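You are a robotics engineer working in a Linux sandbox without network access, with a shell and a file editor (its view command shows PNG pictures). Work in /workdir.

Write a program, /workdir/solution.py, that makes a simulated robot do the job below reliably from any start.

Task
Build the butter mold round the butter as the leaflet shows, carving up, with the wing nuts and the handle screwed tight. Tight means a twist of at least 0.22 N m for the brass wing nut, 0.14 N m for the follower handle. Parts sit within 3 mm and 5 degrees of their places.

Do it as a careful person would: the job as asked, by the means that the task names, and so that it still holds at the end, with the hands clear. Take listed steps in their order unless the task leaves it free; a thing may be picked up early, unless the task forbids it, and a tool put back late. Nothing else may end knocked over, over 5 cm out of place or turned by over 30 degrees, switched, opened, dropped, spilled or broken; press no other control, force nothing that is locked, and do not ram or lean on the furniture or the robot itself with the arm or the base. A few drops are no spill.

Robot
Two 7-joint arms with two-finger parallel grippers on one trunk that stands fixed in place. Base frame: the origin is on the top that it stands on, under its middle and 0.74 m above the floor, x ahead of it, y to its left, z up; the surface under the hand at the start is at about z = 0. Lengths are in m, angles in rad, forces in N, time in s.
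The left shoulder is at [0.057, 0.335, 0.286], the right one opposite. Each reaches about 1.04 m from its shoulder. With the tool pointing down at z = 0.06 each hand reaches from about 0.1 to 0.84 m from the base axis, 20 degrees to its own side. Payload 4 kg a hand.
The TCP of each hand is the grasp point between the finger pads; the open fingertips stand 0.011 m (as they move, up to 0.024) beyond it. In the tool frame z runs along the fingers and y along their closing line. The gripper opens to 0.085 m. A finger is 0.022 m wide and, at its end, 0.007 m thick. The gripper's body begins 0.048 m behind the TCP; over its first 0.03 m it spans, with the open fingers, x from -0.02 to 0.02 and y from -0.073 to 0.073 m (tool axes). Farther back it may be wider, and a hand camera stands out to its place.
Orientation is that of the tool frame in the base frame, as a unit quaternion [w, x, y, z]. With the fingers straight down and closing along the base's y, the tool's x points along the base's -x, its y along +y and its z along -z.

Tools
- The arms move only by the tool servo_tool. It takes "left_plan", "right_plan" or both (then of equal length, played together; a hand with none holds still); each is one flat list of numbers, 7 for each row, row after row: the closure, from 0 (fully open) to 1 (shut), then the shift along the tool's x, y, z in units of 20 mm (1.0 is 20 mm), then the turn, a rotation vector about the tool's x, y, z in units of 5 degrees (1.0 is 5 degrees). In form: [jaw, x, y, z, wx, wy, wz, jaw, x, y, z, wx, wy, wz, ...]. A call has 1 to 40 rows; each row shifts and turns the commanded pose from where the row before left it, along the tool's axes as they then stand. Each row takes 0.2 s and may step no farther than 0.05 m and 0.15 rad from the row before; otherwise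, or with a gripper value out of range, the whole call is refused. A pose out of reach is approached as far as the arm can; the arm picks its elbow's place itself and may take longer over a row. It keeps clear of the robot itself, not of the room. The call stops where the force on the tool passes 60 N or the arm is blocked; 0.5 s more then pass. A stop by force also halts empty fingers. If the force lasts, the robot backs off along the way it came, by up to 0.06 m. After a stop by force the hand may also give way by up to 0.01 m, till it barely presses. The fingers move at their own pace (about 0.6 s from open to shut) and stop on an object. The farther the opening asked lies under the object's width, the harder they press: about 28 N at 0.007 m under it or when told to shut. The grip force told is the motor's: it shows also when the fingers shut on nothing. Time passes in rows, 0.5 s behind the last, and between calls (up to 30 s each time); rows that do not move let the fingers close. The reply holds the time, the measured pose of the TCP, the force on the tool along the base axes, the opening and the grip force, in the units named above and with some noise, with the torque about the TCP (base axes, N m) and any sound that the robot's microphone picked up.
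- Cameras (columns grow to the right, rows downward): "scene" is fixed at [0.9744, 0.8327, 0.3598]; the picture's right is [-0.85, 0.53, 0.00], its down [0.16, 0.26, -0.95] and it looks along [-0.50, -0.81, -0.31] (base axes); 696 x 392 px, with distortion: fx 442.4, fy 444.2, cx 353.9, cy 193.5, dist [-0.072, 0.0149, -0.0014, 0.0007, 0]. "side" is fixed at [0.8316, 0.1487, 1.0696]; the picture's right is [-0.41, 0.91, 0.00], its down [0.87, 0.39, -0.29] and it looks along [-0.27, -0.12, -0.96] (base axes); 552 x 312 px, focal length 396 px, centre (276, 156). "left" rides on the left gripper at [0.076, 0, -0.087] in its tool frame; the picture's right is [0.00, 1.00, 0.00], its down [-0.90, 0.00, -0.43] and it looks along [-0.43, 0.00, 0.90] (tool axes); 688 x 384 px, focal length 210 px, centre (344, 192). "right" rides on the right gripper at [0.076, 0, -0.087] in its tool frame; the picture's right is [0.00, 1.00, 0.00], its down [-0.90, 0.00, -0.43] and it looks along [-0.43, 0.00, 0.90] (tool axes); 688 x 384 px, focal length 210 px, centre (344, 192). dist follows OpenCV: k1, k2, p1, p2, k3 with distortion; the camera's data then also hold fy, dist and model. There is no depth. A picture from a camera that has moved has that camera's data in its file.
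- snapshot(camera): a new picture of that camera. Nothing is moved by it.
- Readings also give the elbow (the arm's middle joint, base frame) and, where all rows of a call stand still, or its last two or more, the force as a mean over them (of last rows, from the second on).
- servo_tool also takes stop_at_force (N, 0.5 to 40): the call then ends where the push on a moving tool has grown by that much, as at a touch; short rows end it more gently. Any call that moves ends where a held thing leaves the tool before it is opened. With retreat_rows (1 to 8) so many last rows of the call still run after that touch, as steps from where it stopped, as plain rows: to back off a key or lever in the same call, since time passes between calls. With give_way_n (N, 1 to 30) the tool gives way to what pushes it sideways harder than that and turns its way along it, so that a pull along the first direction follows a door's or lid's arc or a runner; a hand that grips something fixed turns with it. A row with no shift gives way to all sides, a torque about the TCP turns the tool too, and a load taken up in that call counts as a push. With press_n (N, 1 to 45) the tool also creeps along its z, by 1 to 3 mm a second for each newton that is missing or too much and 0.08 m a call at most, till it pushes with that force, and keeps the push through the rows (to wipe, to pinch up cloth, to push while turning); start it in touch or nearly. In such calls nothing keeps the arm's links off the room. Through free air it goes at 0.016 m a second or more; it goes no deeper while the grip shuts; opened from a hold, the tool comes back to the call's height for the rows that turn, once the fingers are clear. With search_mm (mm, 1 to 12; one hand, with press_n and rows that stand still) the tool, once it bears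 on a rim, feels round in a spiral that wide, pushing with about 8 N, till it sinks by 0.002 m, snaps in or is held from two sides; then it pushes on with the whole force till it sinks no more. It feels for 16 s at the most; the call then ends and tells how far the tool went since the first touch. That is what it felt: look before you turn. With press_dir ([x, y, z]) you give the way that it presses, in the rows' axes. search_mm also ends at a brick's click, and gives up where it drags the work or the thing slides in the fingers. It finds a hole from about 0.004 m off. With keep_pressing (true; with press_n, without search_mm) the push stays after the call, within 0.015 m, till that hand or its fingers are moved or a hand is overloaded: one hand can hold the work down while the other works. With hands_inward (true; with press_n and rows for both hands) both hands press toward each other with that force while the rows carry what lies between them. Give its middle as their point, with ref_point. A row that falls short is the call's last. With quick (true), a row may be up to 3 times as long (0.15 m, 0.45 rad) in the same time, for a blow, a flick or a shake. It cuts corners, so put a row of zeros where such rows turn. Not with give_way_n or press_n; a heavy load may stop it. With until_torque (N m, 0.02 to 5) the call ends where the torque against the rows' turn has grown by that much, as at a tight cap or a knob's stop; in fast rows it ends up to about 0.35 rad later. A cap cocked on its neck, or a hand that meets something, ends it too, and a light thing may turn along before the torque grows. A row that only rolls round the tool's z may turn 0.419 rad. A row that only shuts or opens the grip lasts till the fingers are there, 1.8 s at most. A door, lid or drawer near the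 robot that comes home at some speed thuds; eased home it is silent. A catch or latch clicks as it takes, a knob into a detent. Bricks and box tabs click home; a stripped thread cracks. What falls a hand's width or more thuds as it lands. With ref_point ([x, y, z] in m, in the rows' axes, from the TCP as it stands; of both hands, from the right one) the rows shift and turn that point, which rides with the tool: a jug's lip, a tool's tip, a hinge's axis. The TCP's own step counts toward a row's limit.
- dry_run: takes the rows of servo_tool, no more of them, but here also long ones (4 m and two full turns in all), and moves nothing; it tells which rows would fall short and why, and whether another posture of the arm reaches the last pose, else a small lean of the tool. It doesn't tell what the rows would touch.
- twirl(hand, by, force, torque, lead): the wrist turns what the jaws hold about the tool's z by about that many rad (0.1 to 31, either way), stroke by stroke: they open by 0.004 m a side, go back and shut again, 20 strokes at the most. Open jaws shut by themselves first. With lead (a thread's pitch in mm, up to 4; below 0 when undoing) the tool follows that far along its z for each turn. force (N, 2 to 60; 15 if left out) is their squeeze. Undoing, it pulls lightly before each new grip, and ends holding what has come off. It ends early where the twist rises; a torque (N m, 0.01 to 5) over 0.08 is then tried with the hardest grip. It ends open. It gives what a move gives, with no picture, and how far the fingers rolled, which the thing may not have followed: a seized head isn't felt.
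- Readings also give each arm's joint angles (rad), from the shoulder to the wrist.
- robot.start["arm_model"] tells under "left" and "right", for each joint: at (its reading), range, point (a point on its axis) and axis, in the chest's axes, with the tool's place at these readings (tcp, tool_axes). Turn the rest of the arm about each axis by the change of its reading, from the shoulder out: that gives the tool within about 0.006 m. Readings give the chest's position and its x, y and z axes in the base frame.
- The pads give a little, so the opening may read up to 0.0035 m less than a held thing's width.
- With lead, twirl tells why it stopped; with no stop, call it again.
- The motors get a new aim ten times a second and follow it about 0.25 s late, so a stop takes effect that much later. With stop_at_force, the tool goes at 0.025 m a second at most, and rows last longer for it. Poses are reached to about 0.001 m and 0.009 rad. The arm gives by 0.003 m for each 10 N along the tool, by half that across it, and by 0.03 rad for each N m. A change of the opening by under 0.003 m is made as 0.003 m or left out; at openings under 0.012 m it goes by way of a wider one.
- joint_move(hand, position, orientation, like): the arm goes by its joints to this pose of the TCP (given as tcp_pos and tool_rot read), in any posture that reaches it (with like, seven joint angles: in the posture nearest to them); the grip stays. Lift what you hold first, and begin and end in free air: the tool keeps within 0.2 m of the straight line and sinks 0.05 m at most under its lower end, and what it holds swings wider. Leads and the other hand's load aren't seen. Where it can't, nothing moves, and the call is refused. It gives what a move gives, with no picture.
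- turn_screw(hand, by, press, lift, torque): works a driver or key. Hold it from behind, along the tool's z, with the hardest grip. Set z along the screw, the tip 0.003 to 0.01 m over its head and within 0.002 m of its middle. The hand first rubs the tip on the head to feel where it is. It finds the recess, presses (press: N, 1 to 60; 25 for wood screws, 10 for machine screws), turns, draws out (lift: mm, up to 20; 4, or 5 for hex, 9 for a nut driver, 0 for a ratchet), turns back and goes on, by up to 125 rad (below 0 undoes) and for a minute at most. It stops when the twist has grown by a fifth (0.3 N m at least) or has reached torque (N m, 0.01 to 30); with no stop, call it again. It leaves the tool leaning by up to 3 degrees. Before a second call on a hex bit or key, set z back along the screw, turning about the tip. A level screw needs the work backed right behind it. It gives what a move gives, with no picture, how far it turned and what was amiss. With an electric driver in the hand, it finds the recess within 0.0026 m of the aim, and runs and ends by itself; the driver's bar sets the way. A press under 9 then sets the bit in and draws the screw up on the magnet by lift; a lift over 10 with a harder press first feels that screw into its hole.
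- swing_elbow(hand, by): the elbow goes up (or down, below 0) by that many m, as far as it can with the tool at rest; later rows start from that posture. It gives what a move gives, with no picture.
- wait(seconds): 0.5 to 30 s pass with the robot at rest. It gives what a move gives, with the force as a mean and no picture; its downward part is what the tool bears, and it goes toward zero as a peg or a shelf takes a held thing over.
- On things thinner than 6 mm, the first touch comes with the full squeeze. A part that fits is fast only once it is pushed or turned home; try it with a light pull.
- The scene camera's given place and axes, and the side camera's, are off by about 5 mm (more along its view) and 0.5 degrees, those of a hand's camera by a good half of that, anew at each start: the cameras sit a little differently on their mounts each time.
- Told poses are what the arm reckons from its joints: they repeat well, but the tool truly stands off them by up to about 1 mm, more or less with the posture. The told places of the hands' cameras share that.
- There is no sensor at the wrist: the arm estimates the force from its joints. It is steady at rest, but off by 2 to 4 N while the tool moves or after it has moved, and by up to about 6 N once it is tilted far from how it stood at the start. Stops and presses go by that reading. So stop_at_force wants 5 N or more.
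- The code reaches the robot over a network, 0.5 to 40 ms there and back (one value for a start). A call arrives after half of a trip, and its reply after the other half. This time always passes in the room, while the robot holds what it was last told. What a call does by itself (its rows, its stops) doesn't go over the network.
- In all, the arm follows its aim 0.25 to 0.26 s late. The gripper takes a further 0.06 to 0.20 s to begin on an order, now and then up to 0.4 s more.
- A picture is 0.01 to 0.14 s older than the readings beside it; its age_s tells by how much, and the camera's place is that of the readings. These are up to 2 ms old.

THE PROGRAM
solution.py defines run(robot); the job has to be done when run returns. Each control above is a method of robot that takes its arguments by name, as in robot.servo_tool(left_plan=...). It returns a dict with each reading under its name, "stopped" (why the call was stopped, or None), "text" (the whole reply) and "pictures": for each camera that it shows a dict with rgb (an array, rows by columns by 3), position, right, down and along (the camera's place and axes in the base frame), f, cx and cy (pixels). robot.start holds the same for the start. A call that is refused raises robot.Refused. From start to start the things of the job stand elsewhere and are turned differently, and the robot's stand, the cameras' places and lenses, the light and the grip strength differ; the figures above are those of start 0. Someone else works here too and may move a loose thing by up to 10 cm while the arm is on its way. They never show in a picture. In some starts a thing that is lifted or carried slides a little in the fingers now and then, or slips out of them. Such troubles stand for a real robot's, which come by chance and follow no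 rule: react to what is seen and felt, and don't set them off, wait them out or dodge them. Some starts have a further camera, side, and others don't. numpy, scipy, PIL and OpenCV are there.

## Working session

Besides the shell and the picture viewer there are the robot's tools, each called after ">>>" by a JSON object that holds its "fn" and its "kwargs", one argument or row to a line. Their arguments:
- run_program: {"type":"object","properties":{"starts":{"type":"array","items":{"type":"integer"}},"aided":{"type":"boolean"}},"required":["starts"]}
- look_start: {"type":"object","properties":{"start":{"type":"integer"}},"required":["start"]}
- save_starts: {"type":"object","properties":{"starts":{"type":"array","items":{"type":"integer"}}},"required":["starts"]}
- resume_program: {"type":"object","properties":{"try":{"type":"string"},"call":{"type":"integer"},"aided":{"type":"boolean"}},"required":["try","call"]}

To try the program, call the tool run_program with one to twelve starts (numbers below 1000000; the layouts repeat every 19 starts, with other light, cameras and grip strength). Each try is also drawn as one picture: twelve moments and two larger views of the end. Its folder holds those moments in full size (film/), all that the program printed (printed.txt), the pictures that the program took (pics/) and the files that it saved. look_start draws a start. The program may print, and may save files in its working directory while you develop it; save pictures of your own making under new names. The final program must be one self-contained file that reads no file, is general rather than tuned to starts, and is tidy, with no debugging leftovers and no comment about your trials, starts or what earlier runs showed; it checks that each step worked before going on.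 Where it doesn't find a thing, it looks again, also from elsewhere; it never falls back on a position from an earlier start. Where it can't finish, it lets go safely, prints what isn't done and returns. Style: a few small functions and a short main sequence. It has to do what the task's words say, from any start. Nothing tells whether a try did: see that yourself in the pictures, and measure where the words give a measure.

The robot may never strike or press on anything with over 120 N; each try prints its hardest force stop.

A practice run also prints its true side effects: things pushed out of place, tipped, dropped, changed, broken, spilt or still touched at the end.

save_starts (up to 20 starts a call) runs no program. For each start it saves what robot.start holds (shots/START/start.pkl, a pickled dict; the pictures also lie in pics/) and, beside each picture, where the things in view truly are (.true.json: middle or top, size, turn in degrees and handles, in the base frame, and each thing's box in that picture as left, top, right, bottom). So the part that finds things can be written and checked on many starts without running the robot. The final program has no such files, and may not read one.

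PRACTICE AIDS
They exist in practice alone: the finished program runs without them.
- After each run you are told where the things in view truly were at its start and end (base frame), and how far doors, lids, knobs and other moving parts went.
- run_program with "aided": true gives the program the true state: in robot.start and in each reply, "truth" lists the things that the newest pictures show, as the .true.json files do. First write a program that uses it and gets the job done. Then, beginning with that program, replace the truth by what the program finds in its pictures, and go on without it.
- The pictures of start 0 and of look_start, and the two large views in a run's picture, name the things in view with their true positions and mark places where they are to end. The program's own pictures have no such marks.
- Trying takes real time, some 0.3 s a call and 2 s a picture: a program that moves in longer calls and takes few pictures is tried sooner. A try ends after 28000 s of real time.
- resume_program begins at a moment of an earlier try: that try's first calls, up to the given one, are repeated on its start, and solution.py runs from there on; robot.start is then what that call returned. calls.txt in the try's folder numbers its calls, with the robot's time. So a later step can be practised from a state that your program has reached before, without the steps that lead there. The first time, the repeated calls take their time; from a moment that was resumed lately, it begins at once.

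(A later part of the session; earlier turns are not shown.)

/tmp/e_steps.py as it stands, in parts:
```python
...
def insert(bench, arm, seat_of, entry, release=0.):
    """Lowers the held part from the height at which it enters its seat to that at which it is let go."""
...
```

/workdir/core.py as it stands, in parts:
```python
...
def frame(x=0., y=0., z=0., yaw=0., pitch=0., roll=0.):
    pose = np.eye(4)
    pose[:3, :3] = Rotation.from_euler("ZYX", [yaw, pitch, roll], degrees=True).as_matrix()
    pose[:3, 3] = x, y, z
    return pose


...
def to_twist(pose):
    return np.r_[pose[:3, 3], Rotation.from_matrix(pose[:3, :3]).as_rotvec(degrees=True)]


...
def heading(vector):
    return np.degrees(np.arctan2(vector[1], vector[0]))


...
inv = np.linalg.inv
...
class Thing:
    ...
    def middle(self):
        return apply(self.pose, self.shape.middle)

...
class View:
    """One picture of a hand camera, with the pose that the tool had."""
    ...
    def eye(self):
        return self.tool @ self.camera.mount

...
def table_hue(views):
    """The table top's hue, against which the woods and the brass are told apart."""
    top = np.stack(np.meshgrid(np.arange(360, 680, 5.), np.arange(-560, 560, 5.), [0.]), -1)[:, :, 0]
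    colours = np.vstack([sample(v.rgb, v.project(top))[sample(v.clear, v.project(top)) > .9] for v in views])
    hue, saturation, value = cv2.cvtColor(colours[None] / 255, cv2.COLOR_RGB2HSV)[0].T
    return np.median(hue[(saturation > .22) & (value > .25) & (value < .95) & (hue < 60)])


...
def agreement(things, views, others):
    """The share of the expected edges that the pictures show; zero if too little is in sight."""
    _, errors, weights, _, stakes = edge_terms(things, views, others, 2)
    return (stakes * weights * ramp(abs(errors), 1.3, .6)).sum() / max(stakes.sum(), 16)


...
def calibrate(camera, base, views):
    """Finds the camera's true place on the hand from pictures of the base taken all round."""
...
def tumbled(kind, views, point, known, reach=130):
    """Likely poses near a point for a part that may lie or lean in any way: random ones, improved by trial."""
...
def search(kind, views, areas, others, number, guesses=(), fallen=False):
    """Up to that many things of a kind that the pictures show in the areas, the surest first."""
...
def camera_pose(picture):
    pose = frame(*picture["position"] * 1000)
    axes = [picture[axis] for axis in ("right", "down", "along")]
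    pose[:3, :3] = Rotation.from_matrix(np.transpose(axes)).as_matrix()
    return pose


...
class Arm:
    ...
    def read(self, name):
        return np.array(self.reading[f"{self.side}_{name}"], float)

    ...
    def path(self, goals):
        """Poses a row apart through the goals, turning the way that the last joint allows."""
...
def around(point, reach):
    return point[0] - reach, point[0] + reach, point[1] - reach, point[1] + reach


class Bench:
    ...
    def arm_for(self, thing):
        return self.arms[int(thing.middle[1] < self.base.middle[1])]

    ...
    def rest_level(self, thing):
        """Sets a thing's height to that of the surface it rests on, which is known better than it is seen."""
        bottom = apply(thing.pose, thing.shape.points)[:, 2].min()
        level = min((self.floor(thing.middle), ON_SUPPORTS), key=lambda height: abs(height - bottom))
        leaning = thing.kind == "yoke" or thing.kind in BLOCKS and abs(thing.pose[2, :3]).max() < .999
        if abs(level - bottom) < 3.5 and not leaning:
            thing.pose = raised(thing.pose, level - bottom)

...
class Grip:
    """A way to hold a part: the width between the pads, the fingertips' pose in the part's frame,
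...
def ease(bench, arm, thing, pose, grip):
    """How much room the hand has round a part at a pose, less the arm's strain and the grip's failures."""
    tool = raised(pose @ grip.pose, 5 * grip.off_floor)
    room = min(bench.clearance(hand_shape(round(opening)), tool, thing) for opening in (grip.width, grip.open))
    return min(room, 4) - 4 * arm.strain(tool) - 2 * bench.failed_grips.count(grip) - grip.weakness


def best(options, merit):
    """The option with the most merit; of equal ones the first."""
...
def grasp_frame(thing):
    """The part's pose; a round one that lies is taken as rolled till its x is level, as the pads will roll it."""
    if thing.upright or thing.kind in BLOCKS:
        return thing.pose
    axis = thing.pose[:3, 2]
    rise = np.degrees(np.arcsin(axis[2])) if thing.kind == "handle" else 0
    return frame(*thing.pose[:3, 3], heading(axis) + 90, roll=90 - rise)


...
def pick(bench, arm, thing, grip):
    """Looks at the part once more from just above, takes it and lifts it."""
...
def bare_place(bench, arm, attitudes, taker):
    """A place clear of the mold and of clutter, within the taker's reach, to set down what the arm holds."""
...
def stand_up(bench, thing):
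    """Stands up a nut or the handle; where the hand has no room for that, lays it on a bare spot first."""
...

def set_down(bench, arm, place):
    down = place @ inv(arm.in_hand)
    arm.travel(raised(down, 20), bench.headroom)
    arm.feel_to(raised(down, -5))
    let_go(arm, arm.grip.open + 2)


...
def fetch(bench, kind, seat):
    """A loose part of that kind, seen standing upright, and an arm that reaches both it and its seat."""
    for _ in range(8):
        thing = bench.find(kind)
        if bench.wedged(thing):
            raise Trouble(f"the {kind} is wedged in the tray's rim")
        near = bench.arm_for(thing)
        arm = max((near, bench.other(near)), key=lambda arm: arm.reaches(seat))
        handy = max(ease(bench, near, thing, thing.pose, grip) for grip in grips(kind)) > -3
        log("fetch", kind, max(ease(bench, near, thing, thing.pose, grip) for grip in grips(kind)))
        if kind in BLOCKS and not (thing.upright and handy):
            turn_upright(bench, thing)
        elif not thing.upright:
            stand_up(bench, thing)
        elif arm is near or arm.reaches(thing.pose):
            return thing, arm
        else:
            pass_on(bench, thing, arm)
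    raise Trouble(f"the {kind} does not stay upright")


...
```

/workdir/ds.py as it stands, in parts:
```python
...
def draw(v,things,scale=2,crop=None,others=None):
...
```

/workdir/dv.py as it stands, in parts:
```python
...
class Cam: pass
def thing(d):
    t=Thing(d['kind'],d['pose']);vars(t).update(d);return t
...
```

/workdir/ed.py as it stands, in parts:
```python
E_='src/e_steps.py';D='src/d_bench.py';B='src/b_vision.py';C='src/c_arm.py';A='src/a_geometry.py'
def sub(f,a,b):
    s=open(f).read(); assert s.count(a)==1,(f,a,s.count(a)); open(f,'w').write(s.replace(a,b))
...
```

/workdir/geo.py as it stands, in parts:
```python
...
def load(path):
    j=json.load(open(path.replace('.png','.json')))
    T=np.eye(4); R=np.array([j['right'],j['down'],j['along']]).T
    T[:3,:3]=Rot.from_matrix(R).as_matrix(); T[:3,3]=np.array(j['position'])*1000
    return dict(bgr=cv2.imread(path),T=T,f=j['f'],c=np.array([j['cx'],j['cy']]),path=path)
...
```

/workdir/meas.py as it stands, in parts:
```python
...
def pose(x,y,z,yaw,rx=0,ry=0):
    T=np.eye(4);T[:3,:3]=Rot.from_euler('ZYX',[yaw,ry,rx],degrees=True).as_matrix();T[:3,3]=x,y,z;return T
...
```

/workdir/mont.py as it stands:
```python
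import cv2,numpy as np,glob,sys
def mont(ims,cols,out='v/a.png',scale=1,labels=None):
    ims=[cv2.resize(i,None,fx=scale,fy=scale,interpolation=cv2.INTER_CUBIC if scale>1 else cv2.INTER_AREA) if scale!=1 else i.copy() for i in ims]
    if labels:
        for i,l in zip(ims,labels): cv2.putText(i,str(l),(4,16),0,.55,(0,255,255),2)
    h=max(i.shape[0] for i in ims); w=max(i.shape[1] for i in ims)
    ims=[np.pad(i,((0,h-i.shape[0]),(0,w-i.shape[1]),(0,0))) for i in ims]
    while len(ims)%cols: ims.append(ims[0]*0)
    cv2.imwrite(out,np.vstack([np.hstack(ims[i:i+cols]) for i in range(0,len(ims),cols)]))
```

```bash
cd /workdir; cat src/b_vision.py
```

```text
# ---------------------------------------------------------------- things and the gripper

class Thing:
    def __init__(self, kind, pose):
        self.kind, self.pose, self.score, self.step = kind, pose, 0, None

    @property
    def shape(self):
        return SHAPES[self.kind]

    @property
    def middle(self):
        return apply(self.pose, self.shape.middle)

    @property
    def upright(self):
        return self.pose[2, 2] > .65

    def flipped(self, turn):
        middle = frame(z=BLOCKS[self.kind][0])
        return self.pose @ middle @ turn @ inv(middle)

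    def face_up(self):
        """Of the poses that give the same outline, takes the most upright."""
        if self.kind == "butter":
            self.pose = max((self.flipped(frame(roll=roll)) for roll in (0, 90, 180, 270)), key=lambda pose: pose[2, 2])
        elif self.kind in BLOCKS and self.kind != "yoke" and self.pose[2, 2] < -.5:
            self.pose = self.flipped(frame(pitch=180))


def finger_reach(opening):
    """How far the fingertips stand beyond the TCP: they move on an arc as they close."""
    return np.sqrt(57.5 ** 2 - (opening / 2 - 5.65) ** 2) - 33.3


def gripper_pieces(opening):
    """Pads, finger backs, links and palm in the tool frame."""
    pad, tip = opening / 2, finger_reach(opening)
    link = np.vstack([box(-15, 15, pad + 3, pad + 20, tip - 52, tip - 40), box(-20, 20, 5, 62 + pad / 4, -80, -62)])
    back = np.vstack([box(-11, 11, pad + 6, pad + 11, tip - 20, tip - 17),
                      box(-13, 13, pad + 6, pad + 19, tip - 45, tip - 38)])
    return [*mirrored(box(-11, 11, pad, pad + 7, tip - 38, tip), 1), *mirrored(back, 1), *mirrored(link, 1),
            box(-17, 17, -42, 42, -70, -48), box(-30, 30, -43, 43, -150, -70)]


# ---------------------------------------------------------------- pictures

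class View:
    """One picture of a hand camera, with the pose that the tool had."""

    def __init__(self, picture, tool, opening, camera):
        self.picture, self.tool, self.camera = picture, tool, camera
        self.rgb = cv2.GaussianBlur(picture["rgb"].astype(np.float32), (0, 0), .6)
        self.focal = np.array([picture["f"], picture.get("fy", picture["f"])])
        self.centre = np.array([picture["cx"], picture["cy"]]) - .5
        self.clear = self.mask(apply(tool, piece) for piece in gripper_pieces(opening))
        self.clear[:6] = self.clear[-6:] = self.clear[:, :6] = self.clear[:, -6:] = 0

    @property
    def eye(self):
        return self.tool @ self.camera.mount

    def pixels(self, seen):
        """Where points, given in the camera's frame, appear."""
        flat = seen[..., :2] / np.maximum(seen[..., 2:], 5)
        if "dist" in self.picture:
            k1, k2 = self.picture["dist"][:2]
            r2 = np.minimum((flat ** 2).sum(-1, keepdims=True), 4)
            flat = flat * (1 + k1 * r2 + k2 * r2 ** 2)
        return flat * self.focal + self.centre

    def project(self, points):
        return self.pixels(apply(inv(self.eye), points))

    def mask(self, pieces):
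        """Zero where convex pieces cover the picture, one elsewhere."""
        free = np.ones(self.rgb.shape[:2], np.float32)
        for piece in pieces:
            cv2.fillConvexPoly(free, cv2.convexHull(self.project(piece).round().astype(np.int32)), 0)
        return cv2.erode(free, np.ones((5, 5)))

    def free_of(self, things):
        return self.mask(apply(t.pose, piece) for t in things if t.kind != "tray" for piece in t.shape.pieces)


def sample(image, pixels):
    grid = np.float32(pixels).reshape(len(pixels), -1, 2)
    return cv2.remap(image, grid, None, cv2.INTER_LINEAR).reshape(pixels.shape[:-1] + image.shape[2:])


def ramp(value, zero, one):
    return np.clip((value - zero) / (one - zero), 0, 1)


def table_hue(views):
    """The table top's hue, against which the woods and the brass are told apart."""
    top = np.stack(np.meshgrid(np.arange(360, 680, 5.), np.arange(-560, 560, 5.), [0.]), -1)[:, :, 0]
    colours = np.vstack([sample(v.rgb, v.project(top))[sample(v.clear, v.project(top)) > .9] for v in views])
    hue, saturation, value = cv2.cvtColor(colours[None] / 255, cv2.COLOR_RGB2HSV)[0].T
    return np.median(hue[(saturation > .22) & (value > .25) & (value < .95) & (hue < 60)])


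def likeness(kind, rgb, table_hue):
    """How well colours suit a kind of thing, from 0 to 1. Pale things may be burnt out to white."""
    hue, saturation, value = np.moveaxis(cv2.cvtColor(rgb / 255, cv2.COLOR_RGB2HSV), -1, 0)
    if kind in ("plate", "yoke", "handle"):
        return ramp(hue, table_hue - 1.5, table_hue - 4.5) * ramp(saturation, .3, .42) * ramp(value, .12, .2)
    if kind == "wing nut":
        return ramp(hue, table_hue + 4, table_hue + 9) * ramp(hue, 80, 66) * ramp(saturation, .36, .52)
    if kind == "tray":
        return ramp(saturation, .35, .22)
    pale = (ramp(hue, table_hue + 2, table_hue + 7) * ramp(hue, 125, 105)
            * ramp(saturation, .1, .2) * ramp(value, .3, .5))
    return np.maximum(pale, ramp(value, .93, .98))


# ---------------------------------------------------------------- fitting a part's edges

EDGE_NOISE = 1.2


def visible_edges(view, thing, others):
    """The part's edge samples that the picture should show: points, pixels, normals and their stakes in a score."""
    shape, eye = thing.shape, view.eye[:3, 3]
    local_eye = apply(inv(thing.pose), eye)
    rays = local_eye - shape.points
    front_a, front_b = (rays * shape.face_a).sum(1) > 0, (rays * shape.face_b).sum(1) > 0
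    sharp = (shape.face_a * shape.face_b).sum(1) < .3
    outline = front_a != front_b
    index = np.flatnonzero(outline | (front_a & sharp))
    index = index[~shape.hides(local_eye, shape.points[index])]
    points = apply(thing.pose, shape.points[index])
    pixels = view.project(points)
    if not len(index):
        return points, pixels, pixels, index
    along = unit(view.project(points + shape.tangents[index] @ thing.pose[:3, :3].T) - pixels)
    normals = along[:, ::-1] * (1, -1)
    keep = sample(view.clear, pixels) > .99
    for other in others:
        if other is not thing and other.kind != "tray" and apart(other.pose, thing.pose) < 260:
            back = inv(other.pose)
            keep &= ~other.shape.hides(apply(back, eye), apply(back, points))
    offsets = pixels[None] - pixels[:, None]
    across, lengthwise = (abs((offsets * d[:, None]).sum(-1)) for d in (normals, along))
    crowded = (across > .7) & (across < 2.8) & (lengthwise < 2.2) & (outline[index][None] | ~outline[index][:, None])
    keep &= ~crowded.any(1)
    index = index[keep]
    direction = abs(shape.tangents[index]).argmax(1)
    rarity = np.sqrt(len(index) / 2 / np.maximum(np.bincount(direction)[direction], 8))
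    broadside = np.linalg.norm(np.cross(shape.tangents[index], unit(rays[index])), axis=1)
    return points[keep], pixels[keep], normals[keep], np.where(outline[index], 1, .4) * rarity * broadside


def edge_offsets(view, pixels, normals, reach):
    """For each sample: how far along its normal the best edge lies, and that edge's contrast."""
    steps = np.arange(-reach - 2, reach + 2.01, .25)
    along = normals[:, ::-1] * (1, -1)
    line = pixels[:, None] + steps[:, None] * normals[:, None]
    before, on, after = (sample(view.rgb, line + side * along[:, None]) for side in (-1.2, 0, 1.2))
    profile = (before + on + after) / 3
    contrast = np.linalg.norm(profile[:, 8:] - profile[:, :-8], axis=-1)
    slant = np.linalg.norm(after - before, axis=-1)[:, 4:-4]
    steps, rows = steps[4:-4], np.arange(len(pixels))
    peak = (contrast >= np.roll(contrast, 1, 1)) & (contrast > np.roll(contrast, -1, 1)) & (slant < .6 * contrast + 3)
    merit = peak * (abs(steps) <= reach) * np.sqrt(contrast) * np.exp(-.5 * (steps / reach) ** 2)
    best = np.clip(merit.argmax(1), 2, len(steps) - 3)
    a, b, c = (contrast[rows, best + k] for k in (-2, 0, 2))
    fine = np.clip(.25 * (a - c) / np.minimum(a - 2 * b + c, -1e-6), -.3, .3)
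    return steps[best] + fine, b * (merit.max(1) > 0)


def edge_terms(things, views, others, reach):
    """Edge points, their pixel errors, weights, the errors' gradients in the base frame, and their stakes."""
    terms = [(np.zeros((0, 3)), np.zeros(0), np.zeros(0), np.zeros((0, 3)), np.zeros(0))]
    for thing, view in itertools.product(things, views):
        points, pixels, normals, stakes = visible_edges(view, thing, others)
        if len(points):
            offsets, contrast = edge_offsets(view, pixels, normals, reach)
            slopes = np.stack([((view.project(points + step) - pixels) * normals).sum(1) for step in np.eye(3)], 1)
            terms.append((points, offsets, ramp(contrast, 7, 22), slopes, stakes))
    return map(np.concatenate, zip(*terms))


def twist_rows(axes, points, slopes):
    """The errors' gradients by a shift and turn about the given axes."""
    local, slopes = apply(inv(axes), points), slopes @ axes[:3, :3]
    return np.hstack([slopes, np.radians(np.cross(local, slopes))])


def robust_step(rows, errors, weights, prior, so_far, scale):
    """A weighted least squares step that ignores stray edges and heeds the prior spreads."""
    step = np.zeros(len(prior))
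    for softness in (2, 1.4, 1, 1):
        w = weights / (1 + ((errors - rows @ step) / (scale * softness)) ** 2) ** 2 / EDGE_NOISE ** 2
        step = np.linalg.solve((rows.T * w) @ rows + np.diag(prior ** -2.),
                               (rows.T * w) @ errors - so_far * prior ** -2.)
    return step


def shift(things, motion):
    for thing in things:
        thing.pose = motion @ thing.pose


def fit(things, views, others, spread, axes, reaches=(5, 3, 2, 1.5)):
    """Moves things together onto the pictures' edges and returns that motion. The spread is along the given axes."""
    twist, motion = np.zeros(6), np.eye(4)
    for reach in reaches:
        points, errors, weights, slopes, _ = edge_terms(things, views, others, reach)
        rows = twist_rows(axes @ frame(*twist[:3]), points, slopes)
        twist += robust_step(rows, errors, weights, np.array(spread, float), twist, reach / 2.5)
        before, motion = motion, axes @ from_twist(twist) @ inv(axes)
        shift(things, motion @ inv(before))
    return motion


def agreement(things, views, others):
    """The share of the expected edges that the pictures show; zero if too little is in sight."""
    _, errors, weights, _, stakes = edge_terms(things, views, others, 2)
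    return (stakes * weights * ramp(abs(errors), 1.3, .6)).sum() / max(stakes.sum(), 16)


def refit(things, views, others, spread, axes, nudges=(np.eye(4),), margin=.08):
    """Fits things close to where they are thought to be, or from a nudge if that agrees better by a margin."""
    motion = fit(things, views, others, spread, axes, (3, 2, 1.5))
    score = agreement(things, views, others)
    trials = [(max(score, .35) + margin, score, motion)]
    for nudge in nudges:
        start = axes @ nudge @ inv(axes)
        shift(things, start @ inv(motion))
        motion = fit(things, views, others, 6 * np.array(spread), start @ axes) @ start
        score = agreement(things, views, others)
        trials.append((score, score, motion))
    log("      trials", np.array([trial[1] for trial in trials]))
    _, score, best = max(trials, key=lambda trial: trial[0])
    shift(things, best @ inv(motion))
    return score


def calibrate(camera, base, views):
    """Finds the camera's true place on the hand from pictures of the base taken all round."""
    prior, total = np.array([30, 30, .5, .05, .05, 20, 3, 3, 6, .4, .4, .4]), np.zeros(12)
    base.pose = frame(*base.pose[:2, 3], 0, heading(base.pose[:, 0]))
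    axes, base_before, mount_before = frame(*base.middle), base.pose, camera.mount
    for reach in (7, 5, 3, 2, 1.5, 1.5):
        terms = []
        for view in views:
            points, errors, weights, slopes, _ = edge_terms([base], [view], [], reach)
            terms.append((np.hstack([twist_rows(axes, points, slopes), -twist_rows(view.eye, points, slopes)]),
                          errors, weights))
        total += robust_step(*map(np.concatenate, zip(*terms)), prior, total, reach / 2.5)
        base.pose = axes @ from_twist(total[:6]) @ inv(axes) @ base_before
        camera.mount = mount_before @ from_twist(total[6:])


# ---------------------------------------------------------------- searching for a part

LEAST_SCORE = .2

# The ways in which each kind may rest: the pose at no turn, and the height at which its outline is sharpest.
RESTS = {
    "base": [(frame(), 30)],
    "tray": [(frame(), 18)],
    "plate": [(frame(z=12), 24), (frame(z=2), 14)],
    "butter": [(frame(z=4), 56)],
    "side board": [(frame(z=4), 88)],
    "end board": [(frame(z=4), 74)],
    "yoke": [(frame(z=2), 34)],
    "wing nut": [(frame(z=3), 15), (frame(y=10, z=10, roll=90), 11), (frame(y=8, z=16, roll=120), 11)],
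    "follower": [(frame(z=12), 28), (frame(z=2), 18)],
    "handle": [(frame(y=26, z=15, roll=85), 18), (frame(z=2), 44)],
}
FALLEN = {
    "plate": [(frame(y=6, z=30, roll=90), 58)],
    "side board": [(frame(y=42, z=10, roll=90), 16), (frame(y=-42, z=10, roll=-90), 16)],
    "end board": [(frame(y=35, z=10, roll=90), 16), (frame(x=-35, z=35, pitch=90), 67)],
    "yoke": [(frame(y=16, z=11, roll=90), 20), (frame(z=34, roll=180), 26)],
    "follower": [(frame(y=8, z=30, roll=90), 58)],
}


def rests(kind, fallen):
    return RESTS[kind] + FALLEN.get(kind, []) * fallen


def edge_directions(image, faint):
    """The cosine and sine of twice the gradient's angle, fading where the edge is faint."""
    gx, gy = (cv2.Sobel(image, -1, *order) / 4 for order in ((1, 0), (0, 1)))
    power = (gx * gx + gy * gy).sum(-1) + faint
    return (gx * gx - gy * gy).sum(-1) / power, 2 * (gx * gy).sum(-1) / power


def plan_picture(kind, views, xs, ys, height, known):
    """The pictures, less the known things, on a level plane: two channels of edge direction and one of colour."""
    grid = np.stack([*np.meshgrid(xs, ys), np.full((len(ys), len(xs)), height)], -1)
    total, count = 0, 0
    for view in views:
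        pixels = view.project(grid)
        flat, clear = sample(view.rgb, pixels), sample(view.clear * view.free_of(known), pixels)[..., None]
        total += clear * np.dstack([*edge_directions(flat, 900), likeness(kind, flat, view.camera.table_hue)])
        count += clear
    return cv2.GaussianBlur(np.float32(total / np.maximum(count, 1)), (0, 0), .8)


def outline_from_above(shape, pose, height):
    """Edge points and their directions near a height, as seen from above."""
    eye = apply(inv(pose), (0, 0, 2000))
    front_a, front_b = ((faces @ unit(eye)) > .05 for faces in (shape.face_a, shape.face_b))
    points, tangents = apply(pose, shape.points), shape.tangents @ pose[:3, :3].T
    keep = (front_a != front_b) & ~shape.hides(eye, shape.points) & (abs(tangents[:, 2]) < .8)
    keep &= abs(points[:, 2] - height) < 10
    return points[keep, :2], np.arctan2(tangents[keep, 1], tangents[keep, 0])


@functools.cache
def template(kind, way, yaw, cell):
    """What plan_picture should look like round the part when it rests in that way."""
    rest, height = rests(kind, True)[way]
    shape, pose = SHAPES[kind], frame(yaw=yaw) @ rest
    corners = [apply(pose, piece)[:, :2] / cell for piece in shape.pieces]
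    half = int(abs(np.vstack(corners)).max()) + 5
    cos2, sin2, inner = np.zeros((3, 2 * half + 1, 2 * half + 1), np.float32)
    points, directions = outline_from_above(shape, pose, height)
    cols, rows = (points / cell + half).round().astype(int).T
    np.add.at(cos2, (rows, cols), -np.cos(2 * directions) / len(points))
    np.add.at(sin2, (rows, cols), -np.sin(2 * directions) / len(points))
    for piece in corners:
        cv2.fillConvexPoly(inner, cv2.convexHull(np.int32((piece + half) * 16)), 1, shift=4)
    rim = cv2.dilate(inner, np.ones((7, 7))) - cv2.dilate(inner, np.ones((3, 3)))
    return cos2, sin2, .6 * inner / inner.sum() - .3 * rim / rim.sum()


def candidates(kind, views, area, known, number, fallen=False):
    """The most likely poses of a kind of part within an area (x0, x1, y0, y1)."""
    size = np.linalg.norm(SHAPES[kind].high - SHAPES[kind].low)
    cell = 1.5 * (1 + size // 150)
    xs, ys = (np.arange(low - size / 2, high + size / 2, cell) for low, high in (area[:2], area[2:]))
    inside = ((ys >= area[2]) & (ys <= area[3]))[:, None] & (xs >= area[0]) & (xs <= area[1])
    for way, (rest, height) in enumerate(rests(kind, fallen)):
        channels = cv2.split(plan_picture(kind, views, xs, ys, height, known))
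        one_sided = kind == "side board" or abs(rest[2, 2]) < .9
        best, best_yaw = np.full(inside.shape, -9.), np.zeros(inside.shape)
        for yaw in np.arange(0, 360 if one_sided else 180, min(10, 260 * cell / size)):
            kernels = template(kind, way, yaw, cell)
            score = sum(cv2.filter2D(c, -1, k, borderType=cv2.BORDER_CONSTANT) for c, k in zip(channels, kernels))
            best_yaw[score > best] = yaw
            best = np.maximum(best, score)
        best[~inside] = -9
        if kind == "wing nut":  # Anything broad of its colour is something else.
            best[cv2.blur(channels[2], (41, 41)) > .3] = -9
        for _ in range(number):
            row, col = np.unravel_index(best.argmax(), best.shape)
            if best[row, col] > .25:
                yield frame(xs[col], ys[row], 0, best_yaw[row, col]) @ rest
            best[max(row - 6, 0):row + 7, max(col - 6, 0):col + 7] = -9


def edge_distances(view, known):
    """For each of twelve directions, how far each pixel is from such an edge that no known thing explains."""
    edges = cv2.Canny(np.uint8(view.rgb), 20, 40) * np.uint8(view.clear)
    for thing in known:
        for pixel in visible_edges(view, thing, known)[1]:
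            cv2.circle(edges, pixel.round().astype(int).tolist(), 2, 0, -1)
    cos2, sin2 = (cv2.GaussianBlur(part, (0, 0), 1) for part in edge_directions(view.rgb, 900))
    directions = np.degrees(np.arctan2(sin2, cos2)) / 2 + 90
    blanks = ((edges == 0) | (abs(wrap(directions - way, 180)) > 14) for way in range(0, 180, 15))
    return np.array([cv2.distanceTransform(np.uint8(blank), cv2.DIST_L2, 3) for blank in blanks])


def clue_maps(kind, view, distances, blur):
    """The support for an edge of each direction; less in clutter, and where the colour does not suit."""
    near = np.exp(-.5 * (distances / blur) ** 2)
    colour = cv2.dilate(np.float32(likeness(kind, view.rgb, view.camera.table_hue)), np.ones((5, 5)))
    colour = cv2.GaussianBlur(colour, (0, 0), blur)
    return (near - .7 * near.mean(0)) * (1 + colour) / 2 * view.clear + .15 * (1 - view.clear)


def clue_scores(shape, turns, middles, views, maps):
    """How well each of many poses puts the shape's edges on the clues."""
    spread_out = np.unique(shape.points // (max(shape.high - shape.low) / 20), axis=0, return_index=True)[1]
    some = np.random.default_rng(0).permutation(spread_out)[:60]
    points, tangents, face_a, face_b = (np.float32(a[some].T) for a in (
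        shape.points - shape.middle, shape.tangents, shape.face_a, shape.face_b))
    direction = abs(tangents).argmax(0)
    rarity = np.float32(np.bincount(direction)[direction] ** -.5)
    total = 0
    for view, clues in zip(views, maps):
        back = inv(view.eye)
        turn, middle = np.float32(back[:3, :3] @ turns), np.float32(apply(back, middles))[..., None]
        seen, along = turn @ points + middle, turn @ tangents
        front_a, front_b = ((seen * (turn @ faces)).sum(1) < 0 for faces in (face_a, face_b))
        stakes = ((front_a != front_b) + .4 * (front_a & front_b)) * rarity
        dx, dy = (along[:, i] * seen[:, 2] - seen[:, i] * along[:, 2] for i in (0, 1))
        cols, rows = np.moveaxis(view.pixels(np.moveaxis(seen, 1, 2)) + .5, -1, 0).astype(int)
        ways = np.rint(np.arctan2(dy, dx) * 12 / np.pi).astype(int)
        index = np.ravel_multi_index((ways, rows, cols), clues.shape, ("wrap", "clip", "clip"))
        total += (stakes * clues.ravel()[index]).sum(1) / stakes.sum(1).clip(1e-3)
    return total / len(views)


def fittest(scores, turns, middles, number):
    """The best poses, but only one for each place and attitude."""
    order = scores.argsort()[::-1]
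    niches = np.hstack([middles // 30, abs(turns[:, :, 0]) // .5, abs(turns[:, 2, 1:]) // .5])[order]
    keep = order[np.sort(np.unique(niches, axis=0, return_index=True)[1])[:number]]
    return turns[keep], middles[keep]


def tumbled(kind, views, point, known, reach=130):
    """Likely poses near a point for a part that may lie or lean in any way: random ones, improved by trial."""
    shape, base, random = SHAPES[kind], known[0], np.random.default_rng(0)
    corners = box(*np.ravel([shape.low, shape.high], "F")) - shape.middle
    spine = np.array([(x, 0, 0) for x in (-.7, 0, .7)]) * shape.high
    near = [base] + [thing for thing in known[1:] if np.linalg.norm(thing.middle[:2] - point[:2]) < 2 * reach]
    distances = [edge_distances(view, known) for view in views]
    maps = functools.lru_cache(1)(lambda blur: [clue_maps(kind, *pair, blur) for pair in zip(views, distances)])

    def jiggled(turns, spread):
        return Rotation.from_rotvec(random.normal(size=(len(turns), 3)) * spread, degrees=True).as_matrix() @ turns

    def judged(turns, middles, blur, number):
        resting = -(turns[:, 2] @ corners.T).min(1)
        on_mold = (abs(apply(inv(base.pose), middles)) < base.shape.high + 25)[:, :2].all(1)
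        middles[:, 2] = np.clip(middles[:, 2], resting, resting + np.where(on_mold, STUD_TOP, 18))
        points = (np.moveaxis(turns @ spine.T, 2, 0) + middles).reshape(-1, 3)
        room = np.min([thing.shape.distance(apply(inv(thing.pose), points)) for thing in near], axis=0)
        free = room.reshape(len(spine), -1).min(0) > -1.5
        turns, middles = turns[free], middles[free]
        return fittest(clue_scores(shape, turns, middles, views, maps(blur)), turns, middles, number)

    seeds = []
    for lean, top in itertools.product((0, 10, 25, 90), (0, 0, 60, 90, 150, 150, 150)):
        turns = jiggled(Rotation.create_group("O").as_matrix()[random.integers(24, size=25000)], (lean, lean, 0))
        x0, x1, y0, y1 = around(point, reach)
        seeds.append(judged(jiggled(turns, (0, 0, 180)),
                            random.uniform((x0, y0, 0), (x1, y1, top), (25000, 3)), 3.5, 35))
    turns, middles = map(np.concatenate, zip(*seeds))
    for blur, number in [(3.5, 800), (3.5, 600), (3, 500), (2.5, 400), (2, 300),
                         (1.5, 200), (1.5, 100), (1, 50), (1, 25)]:
        sizes = blur * np.tile(np.arange(30) / 20, len(turns))[:, None]
        tried = np.repeat(middles, 30, 0) + sizes * random.normal(size=(len(sizes), 3))
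        turns, middles = judged(jiggled(np.repeat(turns, 30, 0), 1.3 * sizes), tried, blur, number)
    return [np.block([[turn, middle[:, None]], [np.eye(4)[3]]]) @ frame(*-shape.middle)
            for turn, middle in zip(turns, middles)]


def colour_agreement(thing, views):
    """How well the colours just inside the part's upper edges suit it."""
    points = apply(thing.pose, thing.shape.core)
    points = points[points[:, 2] >= np.median(points[:, 2])]
    total = count = 0
    for view in views:
        pixels = view.project(points)[None]
        clear = sample(view.clear, pixels)
        total += (clear * likeness(thing.kind, sample(view.rgb, pixels), view.camera.table_hue)).sum()
        count += clear.sum()
    return total / max(count, 1)


def overlap(a, b):
    """Whether two things would take up the same room."""
    if "tray" in (a.kind, b.kind):
        return a.kind == b.kind and apart(a.pose, b.pose) < 200
    return any((p.shape.distance(apply(inv(p.pose) @ q.pose, q.shape.core)) < -.5).mean() > .02
               for p, q in ((a, b), (b, a)) if q.kind != "base")


def freedom(thing):
    """How far a thing that rests somewhere may be off a first guess."""
    tilt = 8 if thing.pose[2, 2] < .999 or thing.pose[2, 3] > 14.5 else 1.5 if thing.kind == "yoke" else .15
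    return np.array([30, 30, 3, tilt, tilt, 20])


def search(kind, views, areas, others, number, guesses=(), fallen=False):
    """Up to that many things of a kind that the pictures show in the areas, the surest first."""
    scored = []
    for pose in itertools.chain(guesses, *(candidates(kind, views, area, others, max(4, number + 2), fallen)
                                           for area in areas)):
        half_hidden = kind == "wing nut" and pose[2, 2] > .9  # Its round hub may be all that was matched.
        for yaw in range(0, 180, 30) if half_hidden else (0, 180) if kind == "side board" else (0,):
            thing = Thing(kind, pose @ frame(yaw=yaw))
            thing.face_up()
            fit([thing], views, others, freedom(thing), frame(*thing.middle))
            thing.score = agreement([thing], views, others) * min(1, .3 + colour_agreement(thing, views))
            scored.append(thing)
    found = []
    for thing in sorted(scored, key=lambda thing: -thing.score):
        if thing.score > LEAST_SCORE and len(found) < number and not any(overlap(thing, t) for t in found + others):
            found.append(thing)
            log("found", kind, thing.score, thing.middle, heading(thing.pose[:, 0]), np.degrees(np.arccos(min(1, thing.pose[2, 2]))))
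    return found


# ---------------------------------------------------------------- other things to be read from a picture

def top_shows(view, thing):
    """Whether the plate's three rosettes, or the follower's screw, look darker than the wood beside them."""
    if thing.kind == "plate":
        spots = [(x + dx, y, 12) for x in (-23, 0, 23) for dx, y in itertools.product((-4.5, 4.5), (-4.5, 4.5))]
    else:
        spots = list(itertools.product((-1, 1), (-1, 1), (18, 21, 24)))
    wood = [(x, np.sign(y) * 15.3, 2 * BLOCKS[thing.kind][0]) for x, y, _ in spots]
    dark, light = (sample(view.rgb, view.project(apply(thing.pose, points))).sum(-1) for points in (spots, wood))
    log("top", np.median(dark / light))
    return np.median(dark / light) < .85


def clutter(view, point, reach):
    """From 0 where a plain surface shows round a point, to 1 where there are edges or it is hidden."""
    steps = np.arange(-reach, reach + 1, 2.)
    pixels = view.project(point + np.stack(np.meshgrid(steps, steps, [0.]), -1)[:, :, 0])
    colours = sample(view.rgb, pixels)
    sharpest = max(np.linalg.norm(np.diff(colours, axis=axis), axis=-1).max() for axis in (0, 1))
    return max(ramp(sharpest, 15, 60), 1 - sample(view.clear, pixels).min())
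```

```bash
cd /workdir; cat t_hunt.py | head -60; cat x_drop.py; cat dv.py; cat runs/044_start405/pics/485_left.json; cat ed.py
```

```text
from dv import *
import sys,time,core
from multiprocessing import Pool
CASES=[('034_start157','plate',(71,74,77,80),(472,-32),(404,8,28)),('034_start129','follower',(668,671,674,677),(468,29),(462,74,123)),
 ('034_start166','follower',(600,603,606,610),(472,83),(494,163,71)),('034_start158','yoke',(301,305,308,311),(478,448),(467,539,9)),
 ('031_start129','side board',None,(441,53),(441,52,71)),('034_start161','follower',-1,(480,0),(499,-29,107)),('034_start164','end board',(38,)*0+tuple(range(16,30)),(560,-300),(565,-349,39)),
 ('034_start168','side board',tuple(range(16,30)),(480,-250),(480,-300,46))]
import re
def pickviews(run,ns):
    if ns is None:
        V=views(run,range(160,185));return [V[n] for n in sorted(V)[:5]]
    if ns==-1:
        n=[int(l.split()[0]) for l in open(f'runs/{run}/log.txt') if 'STEP 13' in l][0];V=views(run,range(n+1,n+20));return list(V.values())
    V=views(run,ns)
    if ns[0]==16:
        later=list(views(run,range(52,62)).values())[0]
        cams={v.side:v.camera for v in views(run,range(52,95)).values()}
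        for v in V.values(): v.things=later.things;v.mold=later.mold;v.camera=cams[v.side]
    return list(V.values())
def one(c):
    cv2.setNumThreads(1)
    run,kind,ns,pt,true=c;vs=pickviews(run,ns)
    known=[t for t in vs[-1].things if (t.kind!=kind or t in vs[-1].mold and kind=='yoke' or kind.endswith('board') and np.linalg.norm(t.middle-true)>20 and (t.step is None or t in vs[-1].mold)) and t.kind!='handle']
    t0=time.process_time();PP=tumbled(kind,vs,pt,known);out=f'{run[4:]} {kind} {len(vs)}v {time.process_time()-t0:.0f}s'
    res=[]
    for p in PP:
        t=Thing(kind,p);d0=np.linalg.norm(t.middle-true);fit([t],vs,known,np.array([30,30,30,8,8,20]),frame(*t.middle))
        t.score=agreement([t],vs,known);res.append(t)
        t.note=f' [{len(res)}: {d0:.0f}>{np.linalg.norm(t.middle-true):.0f} t{np.degrees(np.arccos(t.pose[2,2])):.0f} {t.score:.2f}/{colour_agreement(t,vs):.2f}]'
    out+=''.join(t.note for t in sorted(res,key=lambda t:-t.score*min(1,.3+colour_agreement(t,vs)))[:3])
    t=max(res,key=lambda t:t.score*min(1,.3+colour_agreement(t,vs)))
    return out,cv2.resize(draw(vs[1],[t],2,40,known),(400,300))
if __name__=='__main__':
    if sys.argv[1:]: core.P[:]=eval(sys.argv[1])
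    with Pool(2) as p: R=p.map(one,CASES)
    for o,_ in R: print(o)
    mont([i for _,i in R],4)
def _drop(bench, kind, how):
    thing = bench.find(kind); arm = bench.arm_for(thing); s = arm.sign; bx, by = bench.base.middle[:2]
    if how == "flip":
        grip = best([g for g in all_round_grips(kind) if g.pose[2, 2] < -.7 and abs(tool_numbers(g.pose)[4] - 45) < 1 and abs(g.pose[0, 3]) < 35], lambda g: ease(bench, arm, thing, thing.pose, g))
    else:
        grip = best(grips(kind), lambda g: ease(bench, arm, thing, thing.pose, g))
    pick(bench, arm, thing, grip)
    if how == "fly":   # lets go on the way to the mold
        goal = tool_at(bx + 30, by + 70 * s, 0, tool_numbers(arm.aim)[3] + 25); goal = raised(goal, bench.headroom + arm.lowest(goal))
        arm.move(raised(arm.aim, goal[2, 3] - arm.aim[2, 3])); poses = arm.path([goal])
        rows = arm.rows(poses); plan = rows[arm.side + "_plan"]
        for i in range(max(0, len(poses) - 3), len(poses)): plan[7 * i] = 0.
        arm.call("servo_tool", **rows); arm.set_opening(85); arm.rest()
    else:
        bench.drops = getattr(bench, "drops", 0) + 1; x, y = 440 + 130 * (bench.drops % 2), s * 500
        if how == "flip": goal = frame(x, y, 0, -90 * s + 180, -65) @ DOWN
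        else: goal = frame(x, y, 0, 180, 0, -40 * s) @ DOWN
        goal = raised(goal, 15 + arm.lowest(goal))
        arm.travel(goal, bench.headroom); arm.work_fingers(85)
    thing.pose = arm.tool @ arm.in_hand; bench.forget(thing); let_go(arm, 85)
    log("DROPPED", kind, how, thing.middle)
    _recover(bench, kind)
def _recover(bench, kind):
    bench.failed_grips.clear(); bench.searches = 14
    for _ in range(3):
        try:
            if bench.missing(kind) and PARTS[kind] == 2: bench.look_for(kind)
            t, _a = fetch(bench, kind, bench.base.pose); log("RECOVERED", kind, t.middle); return
        except Trouble as e:
            log("SETBACK", e); free_hands(bench)
def _tr(arm, tag):
    arm.robot.snapshot(camera=arm.side); arm.robot.snapshot(camera="scene")
    T = [(t["name"][:6], [round(c * 1000) for c in t["centre"]], t["yaw"], t["tilt"]) for t in _T[0] if ("nut" in t["name"] and t["centre"][1] > .33) or ("tray" in t["name"] and t["centre"][1] > 0)]
    log("TR", tag, T, arm.tool[:3, 3], arm.read("force"), arm.read("torque"), arm.opening)
    z = {t[0]: t[1][2] for t in T}
    return z.get("brass ", 0) - 15 - 2 * (z.get("enamel", 8) - 8) > 10
def _nuts(bench):
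    t = max((t for t in bench.loose if t.kind == "wing nut"), key=lambda t: t.middle[1]); log("confirm nut", bench.confirm(t), t.upright)
    arm, other = bench.arms; grip = best(grips(t.kind), lambda g: ease(bench, arm, t, t.pose, g)); tool = t.pose @ grip.pose
    arm.set_opening(grip.open); arm.travel(raised(tool, 30), bench.headroom); arm.feel_to(tool); arm.work_fingers(0); close_on(arm, t, grip, tool)
    def shake(z, a, n, **k): arm.play([raised(tool, z) @ frame(yaw=a * s) for s in (1, 1, 0, -1, -1, 0) * n], **k)
    def go():
        other.set_opening(0); other.travel(tool_at(600, 165, 60, 225, 0), 200); other.feel_to(tool_at(600, 165, 20, 225))
        other.play([other.aim] * 3, press_n=35, keep_pressing=True); log("press", other.reading["stopped"], other.tool[:3, 3], other.read("force"))
        for z in (3, 6, 10, 16):
            arm.play([raised(tool, z) @ frame(yaw=12 * s) for s in (1, 2, 3, 2, 1, 0, -1, -2, -3, -2, -1, 0) * 2])
            if _tr(arm, f"held {z}"): return True
            if arm.opening < 2: arm.work_fingers(16); arm.rest(); arm.move(raised(tool, 15)); arm.feel_to(tool); arm.work_fingers(0)
        arm.work_fingers(0); arm.rest(); arm.move(tool)
        for d in (-4, -8, -14):
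            arm.play([frame(y=d) @ tool @ frame(yaw=12 * s) for s in (1, 2, 3, 2, 1, 0, -1, -2, -3, -2, -1, 0) * 2]); _tr(arm, f"side {d}")
    ok = go(); log("FREE", ok)
    other.rest(); other.move(raised(other.aim, 80)); bench.withdraw(other); arm.rest()
    if ok and arm.gripping: arm.move(raised(arm.aim, 40)); set_upright(bench, arm, arm)
    else: let_go(arm, 20)
def SCRIPT(bench, k):
    if k == 0: bench.which = min([((467, -61), 0), ((491, -12), 1), ((510, 0), 2), ((468, 31), 3)], key=lambda w: np.linalg.norm(bench.base.middle[:2] - w[0]))[1]
    todo = [[("side board", "fly"), ("plate", "flip"), ("yoke", "roll")],
            [("side board", "roll"), ("follower", "flip"), ("end board", "fly")],
            [lambda: _nuts(bench), ("end board", "roll"), ("plate", "fly"), ("yoke", "fly")],
            [("follower", "fly"), ("side board", "fly"), ("yoke", "fly"), ("wing nut", "fly")]][bench.which]
    if k < len(todo):
        try: todo[k]() if callable(todo[k]) else _drop(bench, *todo[k])
        except Trouble as e: log("GAVE UP", e); free_hands(bench)
import pickle,cv2,numpy as np
from core import *
from mont import mont
from ds import draw
np.set_printoptions(precision=2,suppress=True,linewidth=200)
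class Cam: pass
def thing(d):
    t=Thing(d['kind'],d['pose']);vars(t).update(d);return t
def views(run,only=None):
    out={}
    with open(f'runs/{run}/views.pkl','rb') as f:
        while True:
            try: e=pickle.load(f)
            except EOFError: break
            if only is not None and e["n"] not in only: continue
            st=e['state'];c=Cam();vars(c).update(st['arms'][e['side']=='right'])
            pic=e['picture'];pic['rgb']=cv2.imdecode(pic['rgb'],1)
            v=View(pic,e['tool'],e['opening'],c);v.mold=[thing(d) for d in st['mold']];v.loose=[thing(d) for d in st['loose']];v.things=v.mold+v.loose
            v.held=None if c.held is None else v.things[c.held];v.side=e['side'];v.n=e['n'];v.truth=e.get('truth');v.opening=e['opening'];out[e['n']]=v
    return out
def raw(v,scale=1,box=None):
    im=v.picture['rgb'][...,::-1]
    if box: im=im[box[1]:box[3],box[0]:box[2]]
    return cv2.resize(im,None,fx=scale,fy=scale,interpolation=cv2.INTER_CUBIC)
{"position": [0.7486, 0.184, 0.1427], "right": [0.6009, -0.7994, 0.0029], "down": [-0.6662, -0.4988, 0.5544], "along": [-0.4416, -0.3351, -0.8323], "f": 210.0, "cx": 344.0, "cy": 192.0, "age_s": 0.085}E_='src/e_steps.py';D='src/d_bench.py';B='src/b_vision.py';C='src/c_arm.py';A='src/a_geometry.py'
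def sub(f,a,b):
    s=open(f).read(); assert s.count(a)==1,(f,a,s.count(a)); open(f,'w').write(s.replace(a,b))
def between(f,a,b,new):
    s=open(f).read(); i=s.index(a); j=s.index(b,i); open(f,'w').write(s[:i]+new+s[j:])
```

```bash
cd /workdir; cat > /tmp/h405.py <<'E'
import sys; sys.path.insert(0,'/workdir')
from dv import *
import json
from PIL import Image
R='runs/044_start405/pics/'
cam=Cam(); m=np.eye(4); m[:3,3]=76,0,-87; m[:3,:3]=Rotation.from_matrix(np.transpose([[0,1,0],[-.9,0,-.43],[-.43,0,.9]])).as_matrix()
cam.mount=cam.told_mount=m
def V(n,opening=85):
    j=json.load(open(R+'%03d_left.json'%n)); p={k:np.array(v) if isinstance(v,list) else v for k,v in j.items()}; p['rgb']=np.array(Image.open(R+'%03d_left.png'%n).convert('RGB'))
    return View(p,camera_pose(p)@inv(m),opening,cam)
sv=[V(n) for n in (5,8,12,15)]; cam.table_hue=table_hue(sv)
base=search('base',sv,[(330,700,-250,250)],[],1)[0]
cv=[V(n) for n in (52,55,59,63)]; calibrate(cam,base,cv)
E
cat > /tmp/t.py <<'E'
exec(open('/tmp/h405.py').read())
print(to_twist(base.pose),to_twist(inv(m)@cam.mount),[agreement([base],[v],[]) for v in cv])
ims=[]
for far,near,pk in [((466,469,472,475,478),(482,485),488),((497,501,504,507,510),(514,517),520),((529,532,536,539,542),(545,549),552),((686,689,692,695,698),(702,705),708)]:
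    vs=[V(n) for n in far]; pt=np.array([600,180,40.])
    g=tumbled('wing nut',vs,pt,[base]); f=search('wing nut',vs,[around(pt,200)],[base],3,g,fallen=True)
    f=[t for t in f if np.linalg.norm(t.middle[:2]-(660,135))<40]
    for t in f: print('far',round(t.score,2),t.middle,t.pose[:3,2],t.pose[:3,0])
    t=f[0]; vs=[V(n) for n in near]
    f=search('wing nut',vs,[around(t.middle,30)],[base],1,[t.pose])
    for u in f: print(' near1',round(u.score,2),u.middle,u.pose[:3,2],u.pose[:3,0])
    if not(f and f[0].score>.6):
        f=search('wing nut',vs,[],[base],1,[u.pose for u in f]+tumbled('wing nut',vs,t.middle,[base],25))
    for u in f: print(' near2',round(u.score,2),u.middle,u.pose[:3,2],u.pose[:3,0], agreement([u],vs,[]))
    ims+=[cv2.resize(draw(v,f,4,25,[]),(400,400)) for v in vs]
mont(ims,4)
E
OMP_NUM_THREADS=1 timeout 550 python - < /tmp/t.py
```

```text
[491.74 -11.61  -0.26   0.02  -0.02  44.23] [ 1.   -1.92 -2.3   0.02 -0.2  -0.13] [np.float64(0.9464551457300098), np.float64(0.9594676521606923), np.float64(0.9361687474158737), np.float64(0.9244588417694384)]
far 0.49 [681.67 135.52  21.59] [0.38 0.61 0.7 ] [ 0.76  0.22 -0.61]
 near1 0.28 [676.11 136.06  12.37] [-0.5   0.57 -0.65] [-0.64 -0.75 -0.16]
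 near2 0.42 [679.62 132.98  12.14] [ 0.07 -0.05 -1.  ] [0.9  0.44 0.04] 0.5543038666188232
far 0.41 [676.58 135.82  27.83] [0.46 0.58 0.67] [ 0.49  0.47 -0.74]
far 0.25 [673.22 131.23  13.68] [ 0. -0.  1.] [-0.04  1.    0.  ]
 near1 0.28 [675.55 133.59  24.5 ] [0.55 0.48 0.68] [ 0.48  0.49 -0.73]
 near2 0.63 [673.14 134.6   13.85] [-0.04  0.34 -0.94] [ 0.03 -0.94 -0.34] 0.7471231807538093
far 0.45 [669.68 134.76  16.44] [ 0.3   0.46 -0.84] [-0.36  0.87  0.35]
 near1 0.6 [667.5  134.67  13.77] [-0.    0.35 -0.94] [-0.21  0.92  0.34]
 near2 0.6 [667.5  134.67  13.77] [-0.    0.35 -0.94] [-0.21  0.92  0.34] 0.6931219123322576
far 0.42 [662.08 138.02  23.26] [-0.84  0.08 -0.53] [ 0.53  0.   -0.84]
 near1 0.31 [661.95 137.91  20.94] [-0.91  0.07 -0.41] [ 0.41  0.06 -0.91]
 near2 0.61 [666.22 136.62  14.33] [-0.01 -0.01 -1.  ] [ 0.41 -0.91  0.01] 0.6079455571757524
```

View /workdir/v/a.png

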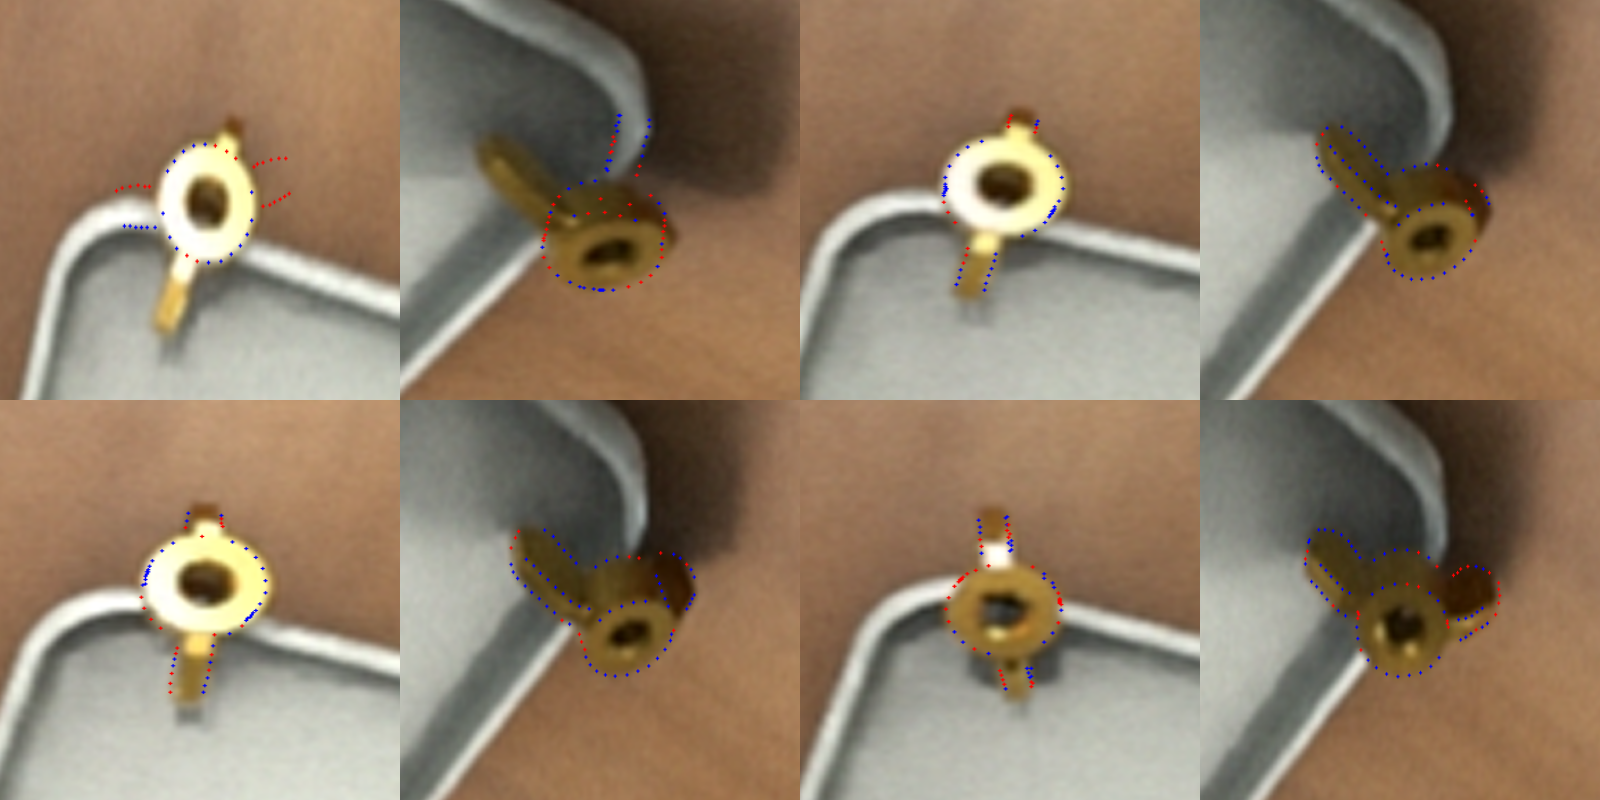

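```bash
cd /workdir; cat > /tmp/t.py <<'E'
from ed import *
sub(B,'''        return self.pose[2, 2] > .65

''','''        return self.pose[2, 2] > .65

    @property
    def on_wings(self):
        return self.kind == "wing nut" and self.pose[2, 2] < -.8

''')
sub(D,'''        if abs(level - bottom) < 3.5 and not leaning:''','''        if abs(level - bottom) < 3.5 and not (leaning or thing.on_wings):''')
sub(E_,'''        return thing.pose
    axis = thing.pose[:3, 2]
''','''        return thing.pose
    if thing.on_wings:
        return frame(*thing.pose[:3, 3], heading(thing.pose[:, 0]), roll=180)
    axis = thing.pose[:3, 2]
''')
sub(E_,'''def set_down(bench, arm, place):''','''def lay_down(bench, nut):
    """Takes a nut that stands on its wings by the hub, and sets it down at a slant so that it falls on its side."""
    arm, ways = bench.arm_for(nut), [Grip(16, frame(z=4.5, yaw=yaw)) for yaw in (0, 180)]
    pick(bench, arm, nut, best(ways, lambda grip: ease(bench, arm, nut, grasp_frame(nut), grip)))
    set_down(bench, arm, bare_place(bench, arm, [frame(z=19.5, yaw=yaw, roll=158) for yaw in range(0, 360, 45)], arm))


def set_down(bench, arm, place):''')
sub(E_,'''        elif not thing.upright:
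            stand_up(bench, thing)''','''        elif thing.on_wings:
            lay_down(bench, thing)
        elif not thing.upright:
            stand_up(bench, thing)''')
exec(open('/tmp/h405.py').read()); print(cam.table_hue)
E
OMP_NUM_THREADS=1 python - < /tmp/t.py
```

```text
27.775349
```

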